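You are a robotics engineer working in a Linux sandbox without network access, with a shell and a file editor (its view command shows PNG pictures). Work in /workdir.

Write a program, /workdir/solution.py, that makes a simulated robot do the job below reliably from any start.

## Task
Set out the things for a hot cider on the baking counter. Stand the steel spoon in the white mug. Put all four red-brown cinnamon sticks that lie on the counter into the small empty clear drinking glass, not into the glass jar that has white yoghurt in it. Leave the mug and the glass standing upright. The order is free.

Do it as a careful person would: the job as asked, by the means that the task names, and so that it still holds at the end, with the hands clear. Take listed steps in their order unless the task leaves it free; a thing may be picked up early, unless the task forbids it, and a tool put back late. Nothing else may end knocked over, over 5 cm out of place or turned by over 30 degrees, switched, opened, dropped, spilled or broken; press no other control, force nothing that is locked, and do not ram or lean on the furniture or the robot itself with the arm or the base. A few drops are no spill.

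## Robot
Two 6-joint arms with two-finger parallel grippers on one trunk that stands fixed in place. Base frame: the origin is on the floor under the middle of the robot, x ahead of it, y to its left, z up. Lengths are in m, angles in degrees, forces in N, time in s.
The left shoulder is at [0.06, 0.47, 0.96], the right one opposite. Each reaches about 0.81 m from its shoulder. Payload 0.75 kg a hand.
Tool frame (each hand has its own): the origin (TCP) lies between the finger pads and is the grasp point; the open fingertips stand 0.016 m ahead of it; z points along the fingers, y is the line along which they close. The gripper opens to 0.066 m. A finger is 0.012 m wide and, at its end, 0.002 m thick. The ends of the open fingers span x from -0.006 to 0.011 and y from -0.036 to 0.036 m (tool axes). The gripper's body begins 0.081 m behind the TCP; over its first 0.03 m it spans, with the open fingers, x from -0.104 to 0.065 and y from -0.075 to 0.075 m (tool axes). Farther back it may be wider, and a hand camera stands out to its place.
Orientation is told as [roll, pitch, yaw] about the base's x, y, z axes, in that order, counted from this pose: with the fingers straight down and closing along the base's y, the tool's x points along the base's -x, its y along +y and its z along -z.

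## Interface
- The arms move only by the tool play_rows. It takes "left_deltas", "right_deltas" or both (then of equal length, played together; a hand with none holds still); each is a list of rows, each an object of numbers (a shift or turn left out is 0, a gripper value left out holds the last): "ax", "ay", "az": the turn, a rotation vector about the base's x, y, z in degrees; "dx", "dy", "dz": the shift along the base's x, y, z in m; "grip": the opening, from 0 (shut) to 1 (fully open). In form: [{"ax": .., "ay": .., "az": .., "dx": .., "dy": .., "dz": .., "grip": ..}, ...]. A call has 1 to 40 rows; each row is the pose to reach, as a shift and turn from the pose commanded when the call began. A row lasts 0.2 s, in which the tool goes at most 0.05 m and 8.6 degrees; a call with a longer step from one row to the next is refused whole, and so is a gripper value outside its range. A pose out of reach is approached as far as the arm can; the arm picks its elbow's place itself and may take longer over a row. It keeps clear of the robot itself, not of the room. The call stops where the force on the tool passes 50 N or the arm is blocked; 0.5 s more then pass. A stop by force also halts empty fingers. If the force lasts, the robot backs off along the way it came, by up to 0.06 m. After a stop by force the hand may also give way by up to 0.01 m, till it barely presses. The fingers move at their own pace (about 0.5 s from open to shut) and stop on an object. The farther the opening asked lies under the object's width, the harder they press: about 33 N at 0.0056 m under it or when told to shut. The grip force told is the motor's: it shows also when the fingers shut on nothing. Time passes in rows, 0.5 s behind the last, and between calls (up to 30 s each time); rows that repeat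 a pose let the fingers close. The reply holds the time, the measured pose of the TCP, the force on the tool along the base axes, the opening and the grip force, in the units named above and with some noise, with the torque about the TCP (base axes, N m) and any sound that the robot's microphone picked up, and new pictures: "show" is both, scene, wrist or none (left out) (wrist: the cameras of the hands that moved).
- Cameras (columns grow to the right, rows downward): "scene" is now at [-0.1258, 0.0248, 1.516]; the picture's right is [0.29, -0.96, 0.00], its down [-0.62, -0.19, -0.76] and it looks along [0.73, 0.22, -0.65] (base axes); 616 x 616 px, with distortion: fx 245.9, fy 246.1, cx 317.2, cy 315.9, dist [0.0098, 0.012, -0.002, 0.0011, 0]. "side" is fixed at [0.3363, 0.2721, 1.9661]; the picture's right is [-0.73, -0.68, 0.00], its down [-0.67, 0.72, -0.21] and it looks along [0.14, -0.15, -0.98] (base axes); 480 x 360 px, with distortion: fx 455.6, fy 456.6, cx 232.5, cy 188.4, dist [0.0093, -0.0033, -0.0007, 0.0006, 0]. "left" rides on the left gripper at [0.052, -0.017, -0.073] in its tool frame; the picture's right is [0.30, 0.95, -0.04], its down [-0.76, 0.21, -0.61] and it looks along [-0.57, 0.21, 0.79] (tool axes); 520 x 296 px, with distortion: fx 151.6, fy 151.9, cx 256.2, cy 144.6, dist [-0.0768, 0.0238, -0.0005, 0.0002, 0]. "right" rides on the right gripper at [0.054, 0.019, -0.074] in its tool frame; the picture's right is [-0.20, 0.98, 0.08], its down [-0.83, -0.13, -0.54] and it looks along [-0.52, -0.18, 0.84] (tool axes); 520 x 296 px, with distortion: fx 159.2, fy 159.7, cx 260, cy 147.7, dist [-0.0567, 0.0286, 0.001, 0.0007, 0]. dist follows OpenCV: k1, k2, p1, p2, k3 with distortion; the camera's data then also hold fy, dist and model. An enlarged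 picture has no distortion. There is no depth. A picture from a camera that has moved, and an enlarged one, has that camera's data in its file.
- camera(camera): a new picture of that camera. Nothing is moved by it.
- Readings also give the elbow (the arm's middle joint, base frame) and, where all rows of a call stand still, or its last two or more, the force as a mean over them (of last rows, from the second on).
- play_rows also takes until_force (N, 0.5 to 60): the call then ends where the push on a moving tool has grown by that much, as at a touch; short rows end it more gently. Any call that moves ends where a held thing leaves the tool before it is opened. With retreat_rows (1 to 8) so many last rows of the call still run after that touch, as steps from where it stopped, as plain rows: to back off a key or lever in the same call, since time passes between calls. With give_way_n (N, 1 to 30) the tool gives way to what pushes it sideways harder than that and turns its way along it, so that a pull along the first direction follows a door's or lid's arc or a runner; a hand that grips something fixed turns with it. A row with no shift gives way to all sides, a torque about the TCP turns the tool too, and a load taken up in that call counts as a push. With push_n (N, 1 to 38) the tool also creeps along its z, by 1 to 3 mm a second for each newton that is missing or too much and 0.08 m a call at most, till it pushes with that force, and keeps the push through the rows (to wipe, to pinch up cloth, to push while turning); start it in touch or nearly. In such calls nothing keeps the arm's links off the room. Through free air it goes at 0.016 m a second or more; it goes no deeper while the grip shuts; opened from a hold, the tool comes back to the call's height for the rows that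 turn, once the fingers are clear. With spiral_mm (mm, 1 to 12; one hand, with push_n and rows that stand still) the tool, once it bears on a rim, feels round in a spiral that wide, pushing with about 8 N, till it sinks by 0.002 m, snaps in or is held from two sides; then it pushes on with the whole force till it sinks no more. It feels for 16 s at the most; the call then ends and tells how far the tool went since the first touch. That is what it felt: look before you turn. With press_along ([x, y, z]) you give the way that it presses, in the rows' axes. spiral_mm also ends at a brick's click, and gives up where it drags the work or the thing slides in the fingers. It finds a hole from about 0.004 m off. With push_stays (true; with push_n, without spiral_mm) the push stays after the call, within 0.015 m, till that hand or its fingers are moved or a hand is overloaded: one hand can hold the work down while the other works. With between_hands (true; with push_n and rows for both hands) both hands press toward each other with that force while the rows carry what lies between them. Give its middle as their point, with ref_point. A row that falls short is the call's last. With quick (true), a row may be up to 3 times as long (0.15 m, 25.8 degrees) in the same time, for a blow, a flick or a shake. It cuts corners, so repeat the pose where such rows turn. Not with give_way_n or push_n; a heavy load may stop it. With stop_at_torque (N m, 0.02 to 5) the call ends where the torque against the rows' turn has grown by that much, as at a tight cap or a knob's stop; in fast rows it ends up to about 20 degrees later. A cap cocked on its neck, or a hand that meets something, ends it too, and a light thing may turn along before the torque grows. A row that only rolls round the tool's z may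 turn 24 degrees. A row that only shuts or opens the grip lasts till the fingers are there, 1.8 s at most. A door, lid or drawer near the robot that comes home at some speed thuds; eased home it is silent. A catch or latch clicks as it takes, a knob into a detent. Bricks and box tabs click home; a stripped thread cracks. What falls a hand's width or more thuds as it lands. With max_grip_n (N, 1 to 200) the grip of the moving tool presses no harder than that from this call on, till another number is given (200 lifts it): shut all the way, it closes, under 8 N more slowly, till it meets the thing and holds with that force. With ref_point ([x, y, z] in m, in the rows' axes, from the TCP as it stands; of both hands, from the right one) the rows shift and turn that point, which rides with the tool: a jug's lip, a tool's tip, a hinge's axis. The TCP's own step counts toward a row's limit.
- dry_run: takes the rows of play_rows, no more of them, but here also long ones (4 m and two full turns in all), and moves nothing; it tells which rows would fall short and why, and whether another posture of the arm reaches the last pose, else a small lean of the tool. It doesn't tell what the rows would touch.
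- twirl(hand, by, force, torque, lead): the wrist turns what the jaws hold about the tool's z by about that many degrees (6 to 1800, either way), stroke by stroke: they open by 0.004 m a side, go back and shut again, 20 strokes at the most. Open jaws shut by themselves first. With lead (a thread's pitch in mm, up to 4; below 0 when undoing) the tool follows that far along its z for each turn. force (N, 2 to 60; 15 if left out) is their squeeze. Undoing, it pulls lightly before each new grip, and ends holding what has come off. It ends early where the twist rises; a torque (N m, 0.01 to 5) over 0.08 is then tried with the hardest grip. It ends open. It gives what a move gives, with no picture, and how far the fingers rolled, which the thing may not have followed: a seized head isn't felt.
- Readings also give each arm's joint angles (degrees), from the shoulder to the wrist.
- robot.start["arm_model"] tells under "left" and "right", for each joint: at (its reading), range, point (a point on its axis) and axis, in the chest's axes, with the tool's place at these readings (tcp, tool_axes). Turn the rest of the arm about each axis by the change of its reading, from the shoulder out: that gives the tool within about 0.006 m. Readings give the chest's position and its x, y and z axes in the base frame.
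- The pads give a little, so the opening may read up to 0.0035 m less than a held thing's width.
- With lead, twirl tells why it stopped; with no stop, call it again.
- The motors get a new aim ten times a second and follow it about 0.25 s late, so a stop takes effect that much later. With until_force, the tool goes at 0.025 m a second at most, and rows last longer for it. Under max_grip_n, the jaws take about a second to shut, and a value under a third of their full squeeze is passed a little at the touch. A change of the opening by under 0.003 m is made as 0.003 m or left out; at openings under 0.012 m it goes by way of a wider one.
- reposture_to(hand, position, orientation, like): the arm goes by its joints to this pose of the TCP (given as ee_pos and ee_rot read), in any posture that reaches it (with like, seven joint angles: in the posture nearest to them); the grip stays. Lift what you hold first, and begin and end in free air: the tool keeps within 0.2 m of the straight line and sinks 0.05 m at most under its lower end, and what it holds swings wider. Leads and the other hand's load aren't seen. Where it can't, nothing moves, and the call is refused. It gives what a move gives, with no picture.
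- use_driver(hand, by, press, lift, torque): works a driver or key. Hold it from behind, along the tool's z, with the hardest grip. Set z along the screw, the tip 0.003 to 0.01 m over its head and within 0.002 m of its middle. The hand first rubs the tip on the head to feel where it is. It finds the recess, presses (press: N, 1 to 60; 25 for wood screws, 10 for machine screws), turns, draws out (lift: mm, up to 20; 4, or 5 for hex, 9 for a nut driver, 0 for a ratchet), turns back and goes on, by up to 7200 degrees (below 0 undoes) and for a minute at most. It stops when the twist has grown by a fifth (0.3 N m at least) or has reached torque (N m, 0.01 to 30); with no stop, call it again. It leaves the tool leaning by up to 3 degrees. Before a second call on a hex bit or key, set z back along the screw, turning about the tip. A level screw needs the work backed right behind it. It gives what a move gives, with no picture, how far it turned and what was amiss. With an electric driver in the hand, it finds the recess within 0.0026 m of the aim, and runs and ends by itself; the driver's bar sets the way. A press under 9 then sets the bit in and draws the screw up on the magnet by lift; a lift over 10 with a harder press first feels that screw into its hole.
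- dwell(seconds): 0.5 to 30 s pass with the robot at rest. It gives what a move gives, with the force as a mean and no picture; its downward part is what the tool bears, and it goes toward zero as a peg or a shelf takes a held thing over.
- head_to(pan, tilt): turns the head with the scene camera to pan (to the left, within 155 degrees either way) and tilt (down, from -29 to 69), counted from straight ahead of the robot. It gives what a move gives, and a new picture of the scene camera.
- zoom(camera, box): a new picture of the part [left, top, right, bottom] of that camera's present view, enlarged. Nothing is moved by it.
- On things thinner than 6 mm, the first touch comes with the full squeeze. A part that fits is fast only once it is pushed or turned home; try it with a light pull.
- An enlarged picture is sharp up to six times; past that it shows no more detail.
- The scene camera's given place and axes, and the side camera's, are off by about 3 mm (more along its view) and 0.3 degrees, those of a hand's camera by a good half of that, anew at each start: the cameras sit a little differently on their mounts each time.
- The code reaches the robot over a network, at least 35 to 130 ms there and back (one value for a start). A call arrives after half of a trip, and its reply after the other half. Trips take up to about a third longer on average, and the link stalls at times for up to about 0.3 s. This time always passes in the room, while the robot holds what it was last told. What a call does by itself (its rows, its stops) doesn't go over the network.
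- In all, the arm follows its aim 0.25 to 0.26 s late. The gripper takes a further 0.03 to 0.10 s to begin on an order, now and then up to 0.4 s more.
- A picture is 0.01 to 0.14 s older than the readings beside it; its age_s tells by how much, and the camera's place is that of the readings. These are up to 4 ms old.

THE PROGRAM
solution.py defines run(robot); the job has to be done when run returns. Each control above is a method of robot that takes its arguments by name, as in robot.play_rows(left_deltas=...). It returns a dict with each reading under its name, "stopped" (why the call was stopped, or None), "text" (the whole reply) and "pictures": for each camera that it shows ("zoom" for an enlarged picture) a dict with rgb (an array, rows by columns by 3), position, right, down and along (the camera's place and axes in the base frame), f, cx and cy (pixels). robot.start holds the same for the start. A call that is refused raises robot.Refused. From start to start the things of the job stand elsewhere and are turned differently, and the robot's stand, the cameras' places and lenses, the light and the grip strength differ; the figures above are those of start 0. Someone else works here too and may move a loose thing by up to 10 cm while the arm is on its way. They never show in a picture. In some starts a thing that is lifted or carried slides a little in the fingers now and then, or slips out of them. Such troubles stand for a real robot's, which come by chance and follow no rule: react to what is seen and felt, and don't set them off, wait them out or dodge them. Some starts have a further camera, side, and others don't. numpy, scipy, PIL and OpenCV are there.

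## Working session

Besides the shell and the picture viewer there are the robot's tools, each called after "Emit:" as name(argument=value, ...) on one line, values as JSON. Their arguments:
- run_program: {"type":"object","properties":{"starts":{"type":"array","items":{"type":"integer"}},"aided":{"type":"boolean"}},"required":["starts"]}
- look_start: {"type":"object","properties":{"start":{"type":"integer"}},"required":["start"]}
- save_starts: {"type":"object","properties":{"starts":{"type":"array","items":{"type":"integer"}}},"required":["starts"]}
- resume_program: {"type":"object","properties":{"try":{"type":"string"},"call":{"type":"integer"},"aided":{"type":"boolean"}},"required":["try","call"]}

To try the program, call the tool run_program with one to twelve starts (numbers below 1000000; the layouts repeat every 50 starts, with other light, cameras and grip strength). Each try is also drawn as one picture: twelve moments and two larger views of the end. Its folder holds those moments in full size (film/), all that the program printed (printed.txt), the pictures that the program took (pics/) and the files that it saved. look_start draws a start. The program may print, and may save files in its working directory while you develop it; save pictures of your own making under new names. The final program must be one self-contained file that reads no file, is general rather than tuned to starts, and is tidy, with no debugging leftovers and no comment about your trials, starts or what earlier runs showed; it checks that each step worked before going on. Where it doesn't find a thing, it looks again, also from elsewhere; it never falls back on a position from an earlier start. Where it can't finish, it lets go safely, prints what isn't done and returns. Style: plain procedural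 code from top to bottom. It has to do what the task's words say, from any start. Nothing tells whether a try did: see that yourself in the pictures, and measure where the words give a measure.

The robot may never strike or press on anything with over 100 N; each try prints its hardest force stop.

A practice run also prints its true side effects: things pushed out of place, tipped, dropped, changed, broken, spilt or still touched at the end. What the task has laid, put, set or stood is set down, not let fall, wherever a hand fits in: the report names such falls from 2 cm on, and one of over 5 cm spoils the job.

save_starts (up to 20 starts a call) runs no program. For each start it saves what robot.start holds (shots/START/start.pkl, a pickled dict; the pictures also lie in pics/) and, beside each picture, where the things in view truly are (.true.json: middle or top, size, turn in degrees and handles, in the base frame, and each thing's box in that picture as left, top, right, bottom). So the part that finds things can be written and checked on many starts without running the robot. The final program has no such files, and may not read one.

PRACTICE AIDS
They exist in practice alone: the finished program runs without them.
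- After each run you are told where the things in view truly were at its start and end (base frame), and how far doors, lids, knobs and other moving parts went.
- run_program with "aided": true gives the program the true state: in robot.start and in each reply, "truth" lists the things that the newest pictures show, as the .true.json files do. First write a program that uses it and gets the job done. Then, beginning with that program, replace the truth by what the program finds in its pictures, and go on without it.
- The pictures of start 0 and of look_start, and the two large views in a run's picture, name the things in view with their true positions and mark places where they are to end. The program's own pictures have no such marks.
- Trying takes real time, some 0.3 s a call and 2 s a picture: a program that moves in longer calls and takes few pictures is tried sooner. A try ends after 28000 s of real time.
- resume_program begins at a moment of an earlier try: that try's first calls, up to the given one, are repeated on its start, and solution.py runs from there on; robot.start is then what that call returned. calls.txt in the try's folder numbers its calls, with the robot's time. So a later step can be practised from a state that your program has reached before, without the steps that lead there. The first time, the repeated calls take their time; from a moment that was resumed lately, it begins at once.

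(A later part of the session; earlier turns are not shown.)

View /workdir/v/b.png

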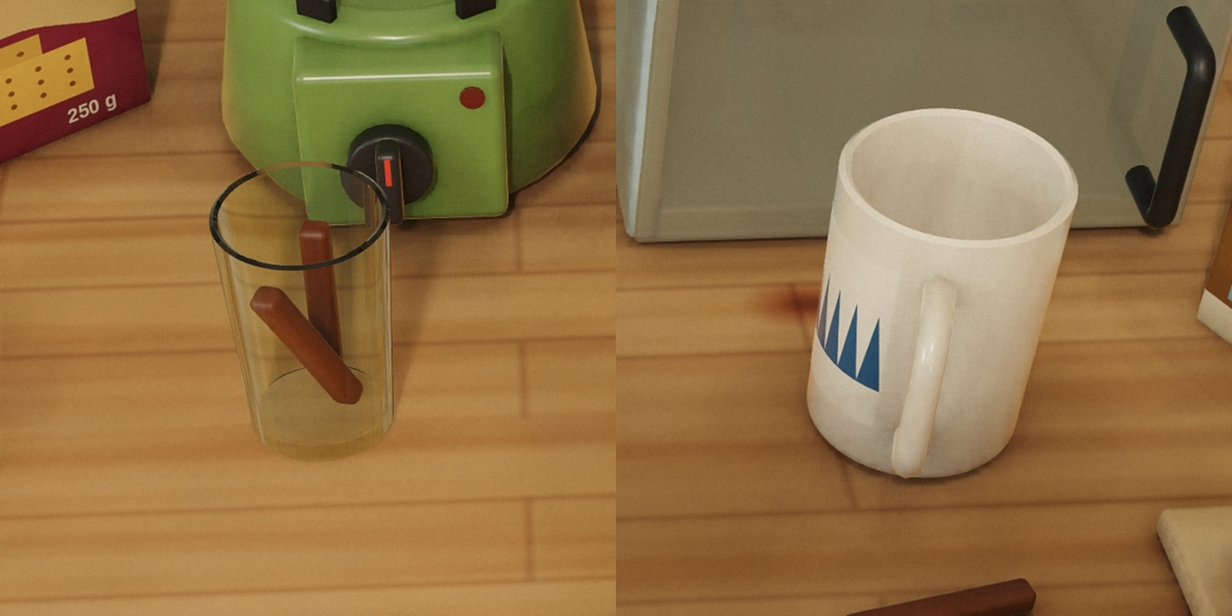

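```bash
cd /workdir && ls src && wc -l src/* && cat mk.sh && cat src/00_head.py src/10_pictures.py
```

```text
00_head.py
10_pictures.py
20_find.py
30_arms.py
40_plan.py
50_survey.py
60_move.py
70_job.py
90_debug.py
   40 src/00_head.py
   72 src/10_pictures.py
  238 src/20_find.py
  218 src/30_arms.py
  292 src/40_plan.py
  108 src/50_survey.py
   85 src/60_move.py
  218 src/70_job.py
   49 src/90_debug.py
 1320 total
#!/bin/bash
cd /workdir; if [ "$1" = final ]; then cat src/[0-8]*.py > solution.py; else cat src/[0-9]*.py > solution.py; fi; python3 -c "import solution"; wc -l solution.py
"""Puts the cinnamon sticks into the drinking glass and stands the spoon in the white mug."""
import cv2
import numpy as np
from scipy import ndimage
from scipy.spatial.transform import Rotation as Rot

UP = np.array([0.0, 0.0, 1.0])
RANDOM = np.random.default_rng(0)


def unit(angle):
    """Level unit vector(s) at an angle from the base's x."""
    angle = np.radians(angle)
    return np.stack([np.cos(angle), np.sin(angle), np.zeros_like(angle)], -1)


def heading(vector):
    return np.degrees(np.arctan2(vector[..., 1], vector[..., 0]))


def points(x, y, z):
    return np.stack(np.broadcast_arrays(x, y, z), -1).astype(float)


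def length(vector):
    return np.linalg.norm(vector, axis=-1)


def combinations(*ranges):
    return np.stack(np.meshgrid(*ranges, indexing="ij"), -1).reshape(-1, len(ranges))


def search(score, guess, spread, rounds=14):
    """Maximises score, which rates many parameter rows at once, around a guess."""
    guess, scatter = np.array(guess, float), np.diag(np.array(spread, float))
    for _ in range(rounds):
        rows = guess + RANDOM.standard_normal((300, len(scatter))) @ scatter
        best = rows[np.argsort(-score(rows))[:30]]
        guess, scatter = best.mean(0), (best - (guess + best.mean(0)) / 2) / np.sqrt(len(best))
    return guess, score(guess[None])[0]


# ---------------------------------------------------------------- pictures

def axes(camera):
    return np.array([camera["right"], camera["down"], camera["along"]]).T


def project(camera, places):
    local = (places - camera["position"]) @ axes(camera)
    return camera["f"] * local[..., :2] / np.maximum(local[..., 2:], 1e-3) + [camera["cx"], camera["cy"]]


def ground(camera, level):
    """Where the ray of each pixel meets a level plane."""
    rows, columns = np.indices(camera["rgb"].shape[:2])
    rays = points(columns - camera["cx"], rows - camera["cy"], camera["f"]) @ axes(camera).T
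    return camera["position"] + rays * (level - camera["position"][2]) / np.minimum(rays[..., 2:], -1e-3)


def warp(image, pixels):
    return cv2.remap(image, pixels.astype(np.float32), None, cv2.INTER_LINEAR)


def blur(image, sigma):
    return cv2.GaussianBlur(np.asarray(image, np.float32), (0, 0), sigma)


def probe(camera, layer, places):
    """Values of one of a picture's layers where these places appear in it."""
    pixels = project(camera, places)
    return ndimage.map_coordinates(camera[layer], [pixels[..., 1], pixels[..., 0]], order=1)


def pinhole(picture):
    """The picture without its lens distortion."""
    camera = {key: np.array(picture[key]) for key in ("rgb", "position", "right", "down", "along", "f", "cx", "cy")}
    if "dist" in picture:
        lens = np.array([[picture["f"], 0, picture["cx"]], [0, picture["fy"], picture["cy"]], [0, 0, 1]])
        plain = lens.copy()
        plain[1, 1] = picture["f"]
        camera["rgb"] = cv2.undistort(camera["rgb"], lens, np.array(picture["dist"], float), None, plain)
    return camera


def top_view(cameras, centre, size):
    """Redraws pictures from one viewpoint as one that looks straight down, 1 mm a pixel at the centre's level."""
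    eye = cameras[0]["position"]
    offset = (centre - eye) * 1000
    view = {"position": eye, "right": unit(-90), "down": unit(180), "along": -UP, "f": -offset[2],
            "cx": size[1] / 2 + offset[1], "cy": size[0] / 2 + offset[0], "rgb": np.zeros((*size, 3), np.float32)}
    places, total = ground(view, centre[2]), np.full(size, 1e-6)
    for camera in cameras:
        pixels = project(camera, places)
        weight = np.clip(np.minimum(pixels, np.array(camera["rgb"].shape[1::-1]) - 1 - pixels).min(-1), 0, 50)
        view["rgb"] += warp(camera["rgb"], pixels) * weight[..., None]
        total += weight
    view["rgb"] /= total[..., None]
    return view


def add_layers(camera, counter):
    """Adds colour layers, told against the wood that fills most of the mask counter."""
    red, green, blue = np.log(blur(camera["rgb"], 1) + 4).transpose(2, 0, 1)
    tones = green, red - green, green - blue
    wood = counter & (tones[0] > np.log(45)) & (tones[1] > 0.05) & (tones[2] > 0.2)
    light, red, yellow = (tone - np.median(tone[wood] if wood.any() else tone) for tone in tones)
    camera.update(light=light, red=red, pale=-red - yellow, white=light - yellow)
    camera["line"] = cv2.morphologyEx(light, cv2.MORPH_BLACKHAT, cv2.getStructuringElement(cv2.MORPH_ELLIPSE, (11, 11)))
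    camera["near line"] = blur(cv2.dilate(camera["line"], np.ones((3, 3))), 1)
    camera["wood"] = np.float32((red > -0.11) & (red < 0.45) & (yellow > -0.32 * (tones[2] - yellow)) & (light > -0.65))
    return camera
```

```bash
cd /workdir && cat src/20_find.py
```

```text
# ---------------------------------------------------------------- finding things

# Outlines of the flat things: share of the length, share of the width, height, and the outward direction.
OUTLINES = {
    "stick": np.array([[u, side / 2, 0.005, 0, side] for u in np.linspace(-0.42, 0.42, 9) for side in (-1, 1)]
                      + [[end / 2, v, 0.005, end, 0] for v in (-0.2, 0, 0.2) for end in (-1, 1)]),
    "spoon": np.array([[u, side * (0.115 - 0.16 * u), 0.0015, 0, side]
                       for u in np.linspace(-0.47, 0.15, 11) for side in (-1, 1)]
                      + [[-0.5, v, 0.0015, -1, 0] for v in (-0.1, 0, 0.1)]
                      + [[0.345 + 0.155 * x, y / 2, 0.007, x, y] for x, y, _ in unit(np.linspace(-140, 140, 15))]),
}
USUAL_SIZES = {"stick": np.array([0.071, 0.012]), "spoon": np.array([0.187, 0.04]),
               "glass": np.array([0.0315, 0.091]), "mug": np.array([0.04, 0.1])}
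FLAT_LAYERS = {"stick": "red", "spoon": "pale"}
LEAST_SCORES = {"stick": 0.55, "spoon": 0.65}
MISSING = {}  # How many of each kind are not yet in their vessel.


def edge(camera, layer, places, outward, reach, full):
    """How clearly a layer drops across an outline, from -1 to 1."""
    drop = probe(camera, layer, places - reach * outward) - probe(camera, layer, places + reach * outward)
    return np.tanh(drop / full).mean(-1)


def flat_outline(camera, kind, rows):
    """Outline points and outward directions for rows of x, y, yaw, length and width."""
    u, v, height, out_u, out_v = OUTLINES[kind].T[..., None]
    x, y, yaw, long, wide = rows.T[..., None]
    along, across = unit(yaw), unit(yaw + 90)
    places = points(x, y, FLOOR) + along * u * long[..., None] + across * v * wide[..., None] + UP * height
    outward, rays = along * out_u + across * out_v, places - camera["position"]
    if kind == "stick":  # The camera sees the upper edge of a far side and the lower edge of a near one.
        places[..., 2] -= 0.0033 * np.tanh(2 * (rays * outward).sum(-1) / rays[..., 2])
    return places, outward


def find_flat(view, kind, allowed):
    """The sticks or the spoon within the mask allowed of a top view. More than are missing must match very well."""
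    layer, size = FLAT_LAYERS[kind], USUAL_SIZES[kind]
    seeds = ground(view, FLOOR + 0.004)[::3, ::3][(allowed & (view[layer] - blur(view[layer], 12) > 0.06))[::3, ::3]]
    yaws = np.arange(0, 180, 10) if kind == "stick" else np.arange(0, 360, 4)
    rows = np.column_stack([np.repeat(seeds[:, :2], len(yaws), 0), np.tile(yaws, len(seeds)),
                            np.tile(size, (len(seeds) * len(yaws), 1))])
    for share in (-0.33, 0.33, -0.17, 0.17):
        rows = rows[probe(view, layer, points(*rows.T[:2], FLOOR + 0.004) + unit(rows[:, 2]) * share * size[0]) > 0.1]

    def rate(rows, reach):
        places, outward = flat_outline(view, kind, rows)
        on_wood = np.minimum(probe(view, "bare", places + 0.009 * outward).mean(-1) / 0.5, 1)
        odd_size = np.maximum(abs(rows[:, 3:] / size - 1) - [0.14, 0.4], 0).sum(-1)
        return edge(view, layer, places, outward, reach, 0.25) * on_wood - 2 * odd_size

    scores, found = rate(rows, 0.004), []
    while len(found) < 10 and len(rows) and scores.max() > 0.35:
        fit, score = search(lambda tries: rate(tries, 0.0018), rows[scores.argmax()], [0.003, 0.003, 3, 0.005, 0.002])
        centre = points(*fit[:2], FLOOR)
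        if kind == "stick":  # Labels and knots in the wood are redder or more mottled than a stick.
            red = probe(view, "red", centre + np.outer(np.linspace(-0.34, 0.34, 7) * fit[3], unit(fit[2])) + 0.006 * UP)
            score -= 3 * max(np.median(red) - 0.58, 0) + 2 * max(red.std() - 0.05, 0)
        found.append({"kind": kind, "centre": centre, "yaw": fit[2], "length": fit[3], "width": fit[4], "score": score})
        gap = points(*rows.T[:2], FLOOR) - centre
        others = (abs(gap @ unit(fit[2])) > 0.6 * size[0]) | (abs(gap @ unit(fit[2] + 90)) > 0.65 * size[1])
        others[scores.argmax()] = False
        rows, scores = rows[others], scores[others]
    found.sort(key=lambda thing: -thing["score"])
    return [thing for rank, thing in enumerate(found)
            if thing["score"] > LEAST_SCORES[kind] + 0.15 * (rank >= MISSING[kind])]


def refind_flat(camera, thing):
    """A stick or the spoon as a hand camera sees it, or None if it isn't close to where it should be."""
    kind, size, along = thing["kind"], 2 * int(500 * thing["length"]) + 160, unit(thing["yaw"])
    view = add_layers(top_view([camera], thing["centre"], (size, size)), True)
    view["thing"] = 0.7 * view["red"] - 0.3 * view["light"] if kind == "stick" else view["pale"]
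    view["seen"] = cv2.erode(np.float32(view["rgb"].max(-1) > 0), disc(9))
    expected = np.array([*thing["centre"][:2], thing["yaw"], thing["length"], thing["width"]])

    def rate(rows, reach):
        places, outward = flat_outline(view, kind, rows)
        seen, shift = probe(view, "seen", places), points(*(rows - expected).T[:2], 0)
        clear = edge(view, "thing", places, outward * seen[..., None], reach, 0.25) / np.maximum(seen.mean(-1), 0.6)
        return clear - np.minimum((shift @ along / 0.025) ** 2 + (length(shift) / 0.03) ** 2, 0.08)

    steps = combinations(np.arange(-0.06, 0.061, 0.004), np.arange(-0.012, 0.013, 0.002), [-8, -4, 0, 4, 8], [0], [0])
    steps[:, :3] = steps[:, :3] @ about(2, thing["yaw"]).T
    guess = expected + steps[rate(expected + steps, 0.003).argmax()]
    fit, score = search(lambda rows: rate(rows, 0.0025), guess, [0.002, 0.002, 1.5, 0, 0])
    if score < 0.35 or abs(fit[2] - thing["yaw"]) > 8 or length(fit[:2] - expected[:2]) > 0.011:
        return None
    return dict(thing, centre=points(*fit[:2], FLOOR), yaw=fit[2], score=score)


def on_vessel(camera, rows, angles, widths, heights):
    """Points and outward directions on vessels (rows of x, y, radius, height); angle 0 faces the camera."""
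    x, y, radius, height = rows.T[..., None]
    outward = unit(heading(camera["position"] - points(x, y, 0)) + angles)
    return points(x, y, FLOOR + height * heights) + outward * (radius * widths)[..., None], outward


def rim_score(camera, kind, rows, reach):
    """The glass's rim shows as a dark line, the mug's as a bright band."""
    if kind == "glass":
        rim, _ = on_vessel(camera, rows, np.linspace(-150, 150, 26), 0.965, 1)
        return np.tanh(probe(camera, "line" if reach < 0.002 else "near line", rim) / 0.5).mean(-1)
    angles = np.arange(0, 360, 20)
    outside = edge(camera, "white", *on_vessel(camera, rows, angles[5:14], 1, 1), reach, 0.25)
    return 0.3 * outside - 0.7 * edge(camera, "light", *on_vessel(camera, rows, angles, 0.89, 1), reach, 0.15)


def vessel_score(camera, kind, rows, reach):
    """Rates the rim, the sides and the foot of the glass or the mug."""
    sides, levels, front = np.repeat([-90, 90], 5), np.tile(np.linspace(0.15, 0.85, 5), 2), np.linspace(-75, 75, 11)
    rim = rim_score(camera, kind, rows, reach)
    if kind == "glass":
        walls = edge(camera, "white", *on_vessel(camera, rows, sides, 0.86 + 0.14 * levels, levels), reach, 0.15)
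        foot = edge(camera, "pale", *on_vessel(camera, rows, front, 0.85, 0.045), 0.005, 0.1)
        filled = probe(camera, "white", on_vessel(camera, rows, front, 0.5, 0.1)[0]) > 0.55
        return 0.65 * rim + 0.2 * walls + 0.15 * foot - 0.3 * filled.mean(-1)
    walls = edge(camera, "white", *on_vessel(camera, rows, sides, 1, levels), reach, 0.3)
    foot = edge(camera, "white", *on_vessel(camera, rows, front, 1, 0.06), reach, 0.5)
    body = probe(camera, "white", on_vessel(camera, rows, front, 1, np.resize([0.75, 0.15, 0.9], 11))[0])
    return (0.5 * rim + 0.2 * walls + 0.3 * foot) * np.clip(body / 0.5, 0, 1).mean(-1)


def find_vessel(view, kind, allowed, size=None):
    """The best match for the glass or the mug that stands within the mask allowed; size fixes radius and height."""
    known = size is not None
    size = size if known else USUAL_SIZES[kind]
    spots = ground(view, FLOOR)[::4, ::4][allowed[::4, ::4]]
    rows = np.vstack([np.column_stack([spots[:, :2], np.tile(size * scale, (len(spots), 1))])
                      for scale in ([1] if known else [0.94, 1, 1.06])])
    near_rim = on_vessel(view, rows, np.array([-50, 0, 50]), 0.965, 1)[0]
    rows = rows[np.argsort(-np.median(probe(view, "near line" if kind == "glass" else "white", near_rim), 1))[:25000]]
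    scores, fits = vessel_score(view, kind, rows, 0.004), []
    for _ in range(5):
        guess = rows[scores.argmax()]
        spread = [0.004, 0.003, 0, 0] if known else [0.004, 0.003, 0.0015, 0.004]
        fits.append(search(lambda tries: vessel_score(view, kind, tries, 0.0015)
                           - 2 * np.maximum(abs(tries[:, 2:] / size - 1) - 0.13, 0).sum(-1), guess, spread))
        scores[length(rows[:, :2] - guess[:2]) < 0.007] = -1
    fit, score = max(fits, key=lambda result: result[1])
    return {"kind": kind, "centre": points(*fit[:2], FLOOR), "size": fit[2:], "score": score}


def measure_glass(camera, glass):
    """Slides the rim along its line of sight till the thin line round the glass's inner bottom fits as well."""
    eye, rim = camera["position"], glass["centre"] + UP * glass["size"][1]
    heights = np.arange(0.078, 0.106, 0.0003)
    scale = (eye[2] - FLOOR - heights) / (eye[2] - rim[2])
    rows = np.column_stack([(eye + np.outer(scale, rim - eye))[:, :2], glass["size"][0] * scale, heights])
    camera["grey"] = np.log(blur(camera["rgb"].mean(-1), 0.6) + 4)
    arc, outward = on_vessel(camera, rows, np.linspace(140, 220, 49), 0.76, 0.062)
    beside = np.minimum(probe(camera, "grey", arc + 0.002 * outward), probe(camera, "grey", arc - 0.002 * outward))
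    scores = np.tanh((beside - probe(camera, "grey", arc)) / 0.08).mean(-1) - ((heights - 0.091) / 0.03) ** 2
    best = rows[scores.argmax()]
    return dict(glass, centre=points(*best[:2], FLOOR), size=best[2:])


def refind_glass(camera, glass):
    """The glass by its rim as a hand camera sees it, close to where it should be."""
    view = add_layers(top_view([camera], glass["centre"] + UP * glass["size"][1], (160, 160)), True)
    guess = [*glass["centre"][:2], *glass["size"]]
    guess, _ = search(lambda rows: rim_score(view, "glass", rows, 0.003), guess, [0.004, 0.004, 0, 0])
    fit, score = search(lambda rows: rim_score(view, "glass", rows, 0.0015), guess, [0.002, 0.002, 0, 0])
    return dict(glass, centre=points(*fit[:2], FLOOR), score=score)


def silhouette(view, vessel):
    """The mask of the pixels that a vessel covers."""
    angles = np.arange(0, 360, 10)
    shell, _ = on_vessel(view, np.r_[vessel["centre"][:2], vessel["size"]], angles, 1.03, np.resize([0, 1], len(angles)))
    mask = np.zeros(view["rgb"].shape[:2], np.uint8)
    return cv2.fillConvexPoly(mask, cv2.convexHull(np.int32(project(view, shell))), 1) > 0


def content_has_changed(before, now):
    """Whether a vessel looks different in two surveys."""
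    views = [top_view([vessel["picture"]], now["centre"] + 0.06 * UP, (200, 160)) for vessel in (before, now)]
    change = np.log(blur(views[0]["rgb"], 1) + 4) - np.log(blur(views[1]["rgb"], 1) + 4)
    return (abs(change - np.median(change, (0, 1))).max(-1) > 0.12)[silhouette(views[1], now)].sum() > 250


def glass_has_moved(camera, glass):
    """Whether the rim is missing where a hand camera should see it past the dark fingers."""
    top = glass["centre"] + UP * glass["size"][1]
    view, rim = add_layers(top_view([camera], top, (160, 160)), True), top + 0.965 * glass["size"][0] * unit(np.arange(0, 360, 4))
    view["backdrop"] = cv2.erode(view["light"] + view["line"], disc(9))
    rim = rim[probe(view, "backdrop", rim) > -0.9]
    return len(rim) > 9 and np.tanh(probe(view, "near line", rim) / 0.5).mean() < 0.3


def mug_has_moved(now, mug):
    """Whether white has turned into wood or wood into white about the mug since the survey."""
    middle = mug["centre"] + 0.035 * unit(heading(mug["centre"] - now["position"]))
    views = [add_layers(top_view([camera], middle, (220, 170)), True) for camera in (mug["picture"], now)]
    white = [(view["white"] > 0.5) & (view["light"] > 0) for view in views]
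    wood = [(view["white"] < 0.25) & (view["wood"] > 0) for view in views]
    changed = np.uint8(white[0] & wood[1] | wood[0] & white[1])
    return cv2.morphologyEx(changed, cv2.MORPH_OPEN, disc(5)).sum() > 600


def room_from_sticks(camera, places):
    """How far at least these places are from anything that the camera sees red."""
    camera["apart"] = ndimage.distance_transform_edt(blur(camera["red"], 1.5) < 0.17)
    return probe(camera, "apart", places) * ((places - camera["position"]) @ camera["along"]) / camera["f"]


def find_handle(view, mug):
    """Where the mug's handle may be: the directions in which no wood shows through its place."""
    out, up = np.array([[1.3, 0.82], [1.65, 0.8], [1.85, 0.62], [1.85, 0.42], [1.65, 0.27], [1.3, 0.25]]).T[..., None]
    handles = mug["centre"] + unit(np.arange(0, 360, 6))[:, None] * out * mug["size"][0] + UP * up * mug["size"][1]
    return handles[probe(view, "wood", handles).mean(-1) < 0.3, 1]


def find_front(view):
    """For each pixel of the top view, how far behind the counter's front edge it lies."""
    rows, ys = combinations(np.arange(0.17, 0.56, 0.004), np.arange(-0.3, 0.3, 0.01)), np.linspace(-0.4, 0.4, 41)
    lines = points(rows[:, :1] + rows[:, 1:] * ys, ys, FLOOR)
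    scores = sum(edge(view, "wood", lines, unit(180), reach, 1) for reach in (0.005, 0.015, 0.06))
    offset, slope = rows[scores.argmax()]
    places = ground(view, FLOOR)
    return places[..., 0] - offset - slope * places[..., 1] - 0.03


def disc(size):
    return cv2.getStructuringElement(cv2.MORPH_ELLIPSE, (size, size))


def bare_counter(view, behind):
    """The wood that hangs together with the counter's front, without things of a like colour."""
    sharp = sum(np.hypot(*np.gradient(blur(view[layer], 1))) / limit for layer, limit in (("light", 0.09), ("pale", 0.09)))
    plain = cv2.erode(np.uint8((blur(view["wood"], 1.5) > 0.5) & (sharp < 1) & (behind > -0.01)), disc(9))
    labels, count = ndimage.label(plain)
    keep = (np.bincount(labels.ravel()) > 20000) | (np.bincount(labels[behind < 0.02], minlength=count + 1) > 0)
    keep[0] = False
    return (cv2.dilate(np.uint8(keep[labels]), disc(11)) > 0) & (behind > 0)
```

```bash
cd /workdir && cat src/30_arms.py
```

```text
# ---------------------------------------------------------------- the arms

HANDS = ("left", "right")
SHOULDERS = {"left": np.array([0.06, 0.47, 0.96]), "right": np.array([0.06, -0.47, 0.96])}
UPPER_ARM, UPPER_ARM_BEND, FOREARM = np.hypot(0.06, 0.3), np.degrees(np.arctan2(0.06, 0.3)), 0.3
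WRIST_TO_TIP, TCP_TO_TIP, FULL_OPENING = 0.216, 0.016, 0.066
JOINT_LIMITS = np.array([[-150, -95, 26, -165, 14, -170], [150, 67, 170, 165, 123, 170]])
EASY_JOINTS = np.array([[-100, -70, 50, -120, 30, -158], [100, 55, 155, 120, 110, 158]])


def about(axis, angle):
    """Rotation matrices about the y (1) or z (2) axis."""
    a, b, angle = (axis + 1) % 3, (axis + 2) % 3, np.radians(angle)
    turn = np.zeros(np.shape(angle) + (3, 3))
    turn[..., axis, axis] = 1
    turn[..., a, a] = turn[..., b, b] = np.cos(angle)
    turn[..., b, a], turn[..., a, b] = np.sin(angle), -np.sin(angle)
    return turn


def tool_turn(bearing, tilt, roll):
    """Tool axes with the fingers raised by tilt from straight down toward a bearing; at roll 0 the camera is below."""
    return about(2, bearing) @ about(1, 180 - tilt) @ about(2, roll)


def forward(hand, joints):
    """Fingertip, tool axes and elbow of the ideal arm."""
    waist, shoulder, elbow, twist, bend, roll = np.moveaxis(joints, -1, 0)
    elbow_place = SHOULDERS[hand] + UPPER_ARM * (about(2, waist) @ about(1, shoulder + UPPER_ARM_BEND))[..., 2]
    forearm = about(2, waist) @ about(1, shoulder + elbow)
    turn = forearm @ about(2, twist) @ about(1, bend) @ about(2, roll)
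    return elbow_place + FOREARM * forearm[..., 2] + WRIST_TO_TIP * turn[..., 2], turn, elbow_place


def inverse(hand, tip, turn):
    """Joints of the ideal arm; a pose out of reach gives a stretched elbow, which is beyond JOINT_LIMITS."""
    wrist = tip - WRIST_TO_TIP * turn[..., 2] - SHOULDERS[hand]
    fold = np.arccos(np.clip((length(wrist) ** 2 - UPPER_ARM ** 2 - FOREARM ** 2) / (2 * UPPER_ARM * FOREARM), -1, 1))
    lean = np.arccos(wrist[..., 2] / length(wrist)) - np.arctan2(FOREARM * np.sin(fold), UPPER_ARM + FOREARM * np.cos(fold))
    rest = np.swapaxes(about(2, heading(wrist)) @ about(1, np.degrees(lean + fold)), -1, -2) @ turn
    return np.stack([heading(wrist), np.degrees(lean) - UPPER_ARM_BEND, np.degrees(fold) + UPPER_ARM_BEND,
                     heading(rest[..., 2]), np.degrees(np.arccos(np.clip(rest[..., 2, 2], -1, 1))),
                     heading(rest[..., 2, :] * [-1, 1, 1])], -1)


def strain(joints):
    """Cost of a posture: none well within the joints' ranges, infinite beyond them."""
    near = np.maximum((joints[..., None, :] - EASY_JOINTS) / (JOINT_LIMITS - EASY_JOINTS), 0).max(-2)
    return np.where(near.max(-1) > 1, np.inf, (near ** 2) @ [1, 1, 3, 1, 2, 1])


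def motor_aim(hand, joints, ways):
    """What the soft joints must be told to come to rest at joints against gravity and friction."""
    tip, turn, elbow = forward(hand, joints + np.vstack([np.zeros(6), 0.01 * np.eye(6)]))
    energy = 9.81 * (elbow + 1.2 * (tip - WRIST_TO_TIP * turn[..., 2]) + 0.064 * turn[..., 2])[:, 2]
    torque = (energy[0] - energy[1:]) / np.radians(0.01)
    friction = [0.14, 0.51, 0.22, 0.12, 0.16, 0.13] + abs(torque) * [0, 0.09, 0.05, 0, 0, 0]
    return joints - torque * [0, 0.17, 0.14, 0.8, 0.5, 0] + ways * friction


# ---------------------------------------------------------------- where the hands truly are

# All places are told in a map that the scene camera draws on a plane at the nominal height FLOOR. What lies between
# that map and an arm's readings is unknown at first and is learned from the hand's camera and by touch.
# The local errors are those that change with the arm's posture.
FLOOR = 0.9
DOUBTS = {"joints": [0.8, 0.25, 0.35, 2.6, 1.6, 2.9], "camera": [0.002, 0.0015, 0.003],
          "shift": [0.008, 0.006, 0.004], "turn": [0.2, 0.3, 0.4], "counter height": [0.012],
          "local joints": [0.12, 0.06, 0.08, 0.2, 0.3, 0.2], "local shift": [0.0008] * 3}
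SIGMAS = np.concatenate(list(DOUBTS.values()))
PARTS = np.repeat(list(DOUBTS), [len(doubt) for doubt in DOUBTS.values()])
ERRORS = {hand: np.zeros(len(SIGMAS)) for hand in HANDS}
COVARIANCE = {hand: np.diag(SIGMAS ** 2) for hand in HANDS}
NOW = {}


def map_errors(errors):
    """The joints' offsets, and the shift, turn and scale about the scene camera that lead on to the map."""
    depth = NOW["eye"][2] - FLOOR
    return (errors[PARTS == "joints"] + errors[PARTS == "local joints"],
            errors[PARTS == "shift"] + errors[PARTS == "local shift"],
            Rot.from_rotvec(errors[PARTS == "turn"], degrees=True).as_matrix(),
            depth / (depth - errors[PARTS == "counter height"]))


def pose_of(hand, joints, more_errors=0):
    """Fingertips and tool axes in the map when the arm reads these joints."""
    offsets, shift, twist, scale = map_errors(ERRORS[hand] + more_errors)
    tip, turn, _ = forward(hand, joints + offsets)
    return NOW["eye"] + scale * (tip + shift - NOW["eye"]) @ twist.T, twist @ turn


def joints_for(hand, tip, turn):
    """The joint readings that bring the fingertips to a pose in the map."""
    offsets, shift, twist, scale = map_errors(ERRORS[hand])
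    return inverse(hand, NOW["eye"] + (tip - NOW["eye"]) @ twist / scale - shift, twist.T @ turn) - offsets


def read_pose(hand):
    turn = Rot.from_euler("xyz", NOW[hand + "_ee_rot"], degrees=True).as_matrix() @ tool_turn(0, 0, 0)
    return NOW[hand + "_ee_pos"] + TCP_TO_TIP * turn[:, 2], turn


def joints_now(hand):
    return inverse(hand, *read_pose(hand))


def pose_now(hand):
    return pose_of(hand, joints_now(hand))


def error_effects(hand, of_camera):
    """How each unknown shifts and turns the hand's present pose, or that of its camera."""
    (tip, turn), joints, columns = pose_now(hand), joints_now(hand), []
    for step in np.diag(SIGMAS) * 0.01:
        new_tip, new_turn = pose_of(hand, joints, step)
        columns.append(np.r_[new_tip - tip, Rot.from_matrix(new_turn @ turn.T).as_rotvec()] / step.sum())
    effects = np.array(columns).T
    effects[:3, PARTS == "camera"] = turn * of_camera
    return effects


def forget(hand, parts=("local joints", "local shift")):
    kept = ~np.isin(PARTS, parts)
    ERRORS[hand] = ERRORS[hand] * kept
    COVARIANCE[hand] = COVARIANCE[hand] * np.outer(kept, kept) + np.diag(SIGMAS ** 2 * ~kept)


def learn(hand, effects, surprise, noise):
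    """One step of a Kalman filter; a measurement that is too unlikely is left out."""
    covariance = COVARIANCE[hand]
    weight = np.linalg.inv(effects @ covariance @ effects.T + noise)
    if surprise @ weight @ surprise > 20 + 5 * len(surprise):
        return False
    gain = covariance @ effects.T @ weight
    ERRORS[hand], COVARIANCE[hand] = ERRORS[hand] + gain @ surprise, covariance - gain @ effects @ covariance
    return True


def moved(camera, pivot, change):
    """The camera shifted by change[:3] and turned by the rotation vector change[3:] about a pivot."""
    turn = Rot.from_rotvec(change[3:]).as_matrix()
    right, down, along = (turn @ axes(camera)).T
    return dict(camera, position=pivot + change[:3] + turn @ (camera["position"] - pivot), right=right, down=down, along=along)


def in_map(hand, camera):
    """A hand camera's picture with the camera put where it truly is."""
    (read_tip, read_turn), (tip, turn) = read_pose(hand), pose_now(hand)
    shift = tip - read_tip + turn @ ERRORS[hand][PARTS == "camera"]
    return moved(camera, read_tip, np.r_[shift, Rot.from_matrix(turn @ read_turn.T).as_rotvec()])


def grain(light, mask):
    """The wood's pattern within a mask, freed of shading and contrast."""
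    def mean(image, sigma):
        return blur(image * mask, sigma) / (blur(mask, sigma) + 1e-4)

    detail = mean(light, 1.1) - mean(light, 3.3)
    return detail / np.sqrt(mean(detail ** 2, 5.5) + 1e-4)


def coarse_pair(camera, scene, factor):
    """A hand camera's picture shrunk by a factor, and the map of the bare counter blurred to go with it."""
    small = dict(camera, rgb=cv2.resize(camera["rgb"], None, fx=1 / factor, fy=1 / factor, interpolation=cv2.INTER_AREA),
                 f=camera["f"] / factor, cx=(camera["cx"] + 0.5) / factor - 0.5, cy=(camera["cy"] + 0.5) / factor - 0.5)
    view = scene["view"]
    add_layers(small, probe(view, "bare", ground(small, FLOOR)) > 0.5)
    small.update(wood=cv2.erode(small["wood"], np.ones((3, 3))) > 0, light=np.log(small["rgb"][..., 1] + np.float32(4)))
    light = blur(np.log(view["rgb"][..., 1] + 4) * view["bare"], 0.6 * factor) / (blur(view["bare"], 0.6 * factor) + 1e-4)
    return small, dict(view, light=np.dstack([light, view["bare"]]))


def both_grains(camera, view):
    """The grain as the camera sees it and as the map foretells it, where both show wood."""
    places = ground(camera, FLOOR)
    foretold = warp(view["light"], project(view, places))
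    mask = camera["wood"] & (foretold[..., 1] > 0.99)
    return grain(camera["light"], mask), grain(foretold[..., 0], mask), ndimage.binary_erosion(mask), places


def match_grain(small, view, pivot, change, stiffness):
    """Refines a change of the camera's pose till the grains agree. Returns their likeness, the change and its weight."""
    for _ in range(10):
        camera = moved(small, pivot, change)
        seen, foretold, mask, places = both_grains(camera, view)
        if mask.mean() < 0.03:
            return 0, change, stiffness
        down, right = (slope[mask] for slope in np.gradient((seen + foretold) / 2))
        x, y, depth = ((places[mask] - camera["position"]) @ axes(camera)).T
        pull = (points(right, down, -(right * x + down * y) / depth) * camera["f"] / depth[:, None]) @ axes(camera).T
        effects = np.hstack([pull, np.cross(places[mask] - pivot - change[:3], pull)])
        misfit = (seen - foretold)[mask]
        weights = 0.28 / (1 + (misfit / 0.6) ** 2)
        weight = effects.T @ (effects * weights[:, None]) + stiffness
        change = change + 1.3 * np.linalg.solve(weight, effects.T @ (weights * misfit) - stiffness @ change)
    return np.corrcoef(seen[mask], foretold[mask])[0, 1], change, weight


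def locate_hand(hand, picture, scene):
    """Learns where the hand is by matching the wood grain in its camera's picture with the map."""
    camera, pivot, effects = in_map(hand, picture), pose_now(hand)[0], error_effects(hand, True)
    doubt = 1.5 * effects @ COVARIANCE[hand] @ effects.T + np.diag(np.square([0.003] * 3 + [0.012] * 3))
    unsure = np.trace(doubt[3:, 3:]) > np.radians(3) ** 2
    small, view = coarse_pair(camera, scene, 4)
    guesses, likeness = RANDOM.multivariate_normal(np.zeros(6), doubt, 400 if unsure else 20), []
    for guess in guesses:
        seen, foretold, mask, _ = both_grains(moved(small, pivot, guess), view)
        likeness.append((seen * foretold)[mask].sum())
    stiffness = np.linalg.inv(2 * doubt)
    best = max((match_grain(small, view, pivot, guess, stiffness)
                for guess in guesses[np.argsort(likeness)[-10 if unsure else -2:]]), key=lambda match: match[0])
    for factor in (2, 1):
        best = match_grain(*coarse_pair(camera, scene, factor), pivot, best[1], stiffness)
    noise = np.diag(np.square([0.0005] * 3 + [0.001] * 3)) + 10 * np.linalg.inv(best[2])
    return best[0] > 0.5 and learn(hand, effects, best[1], noise)
```

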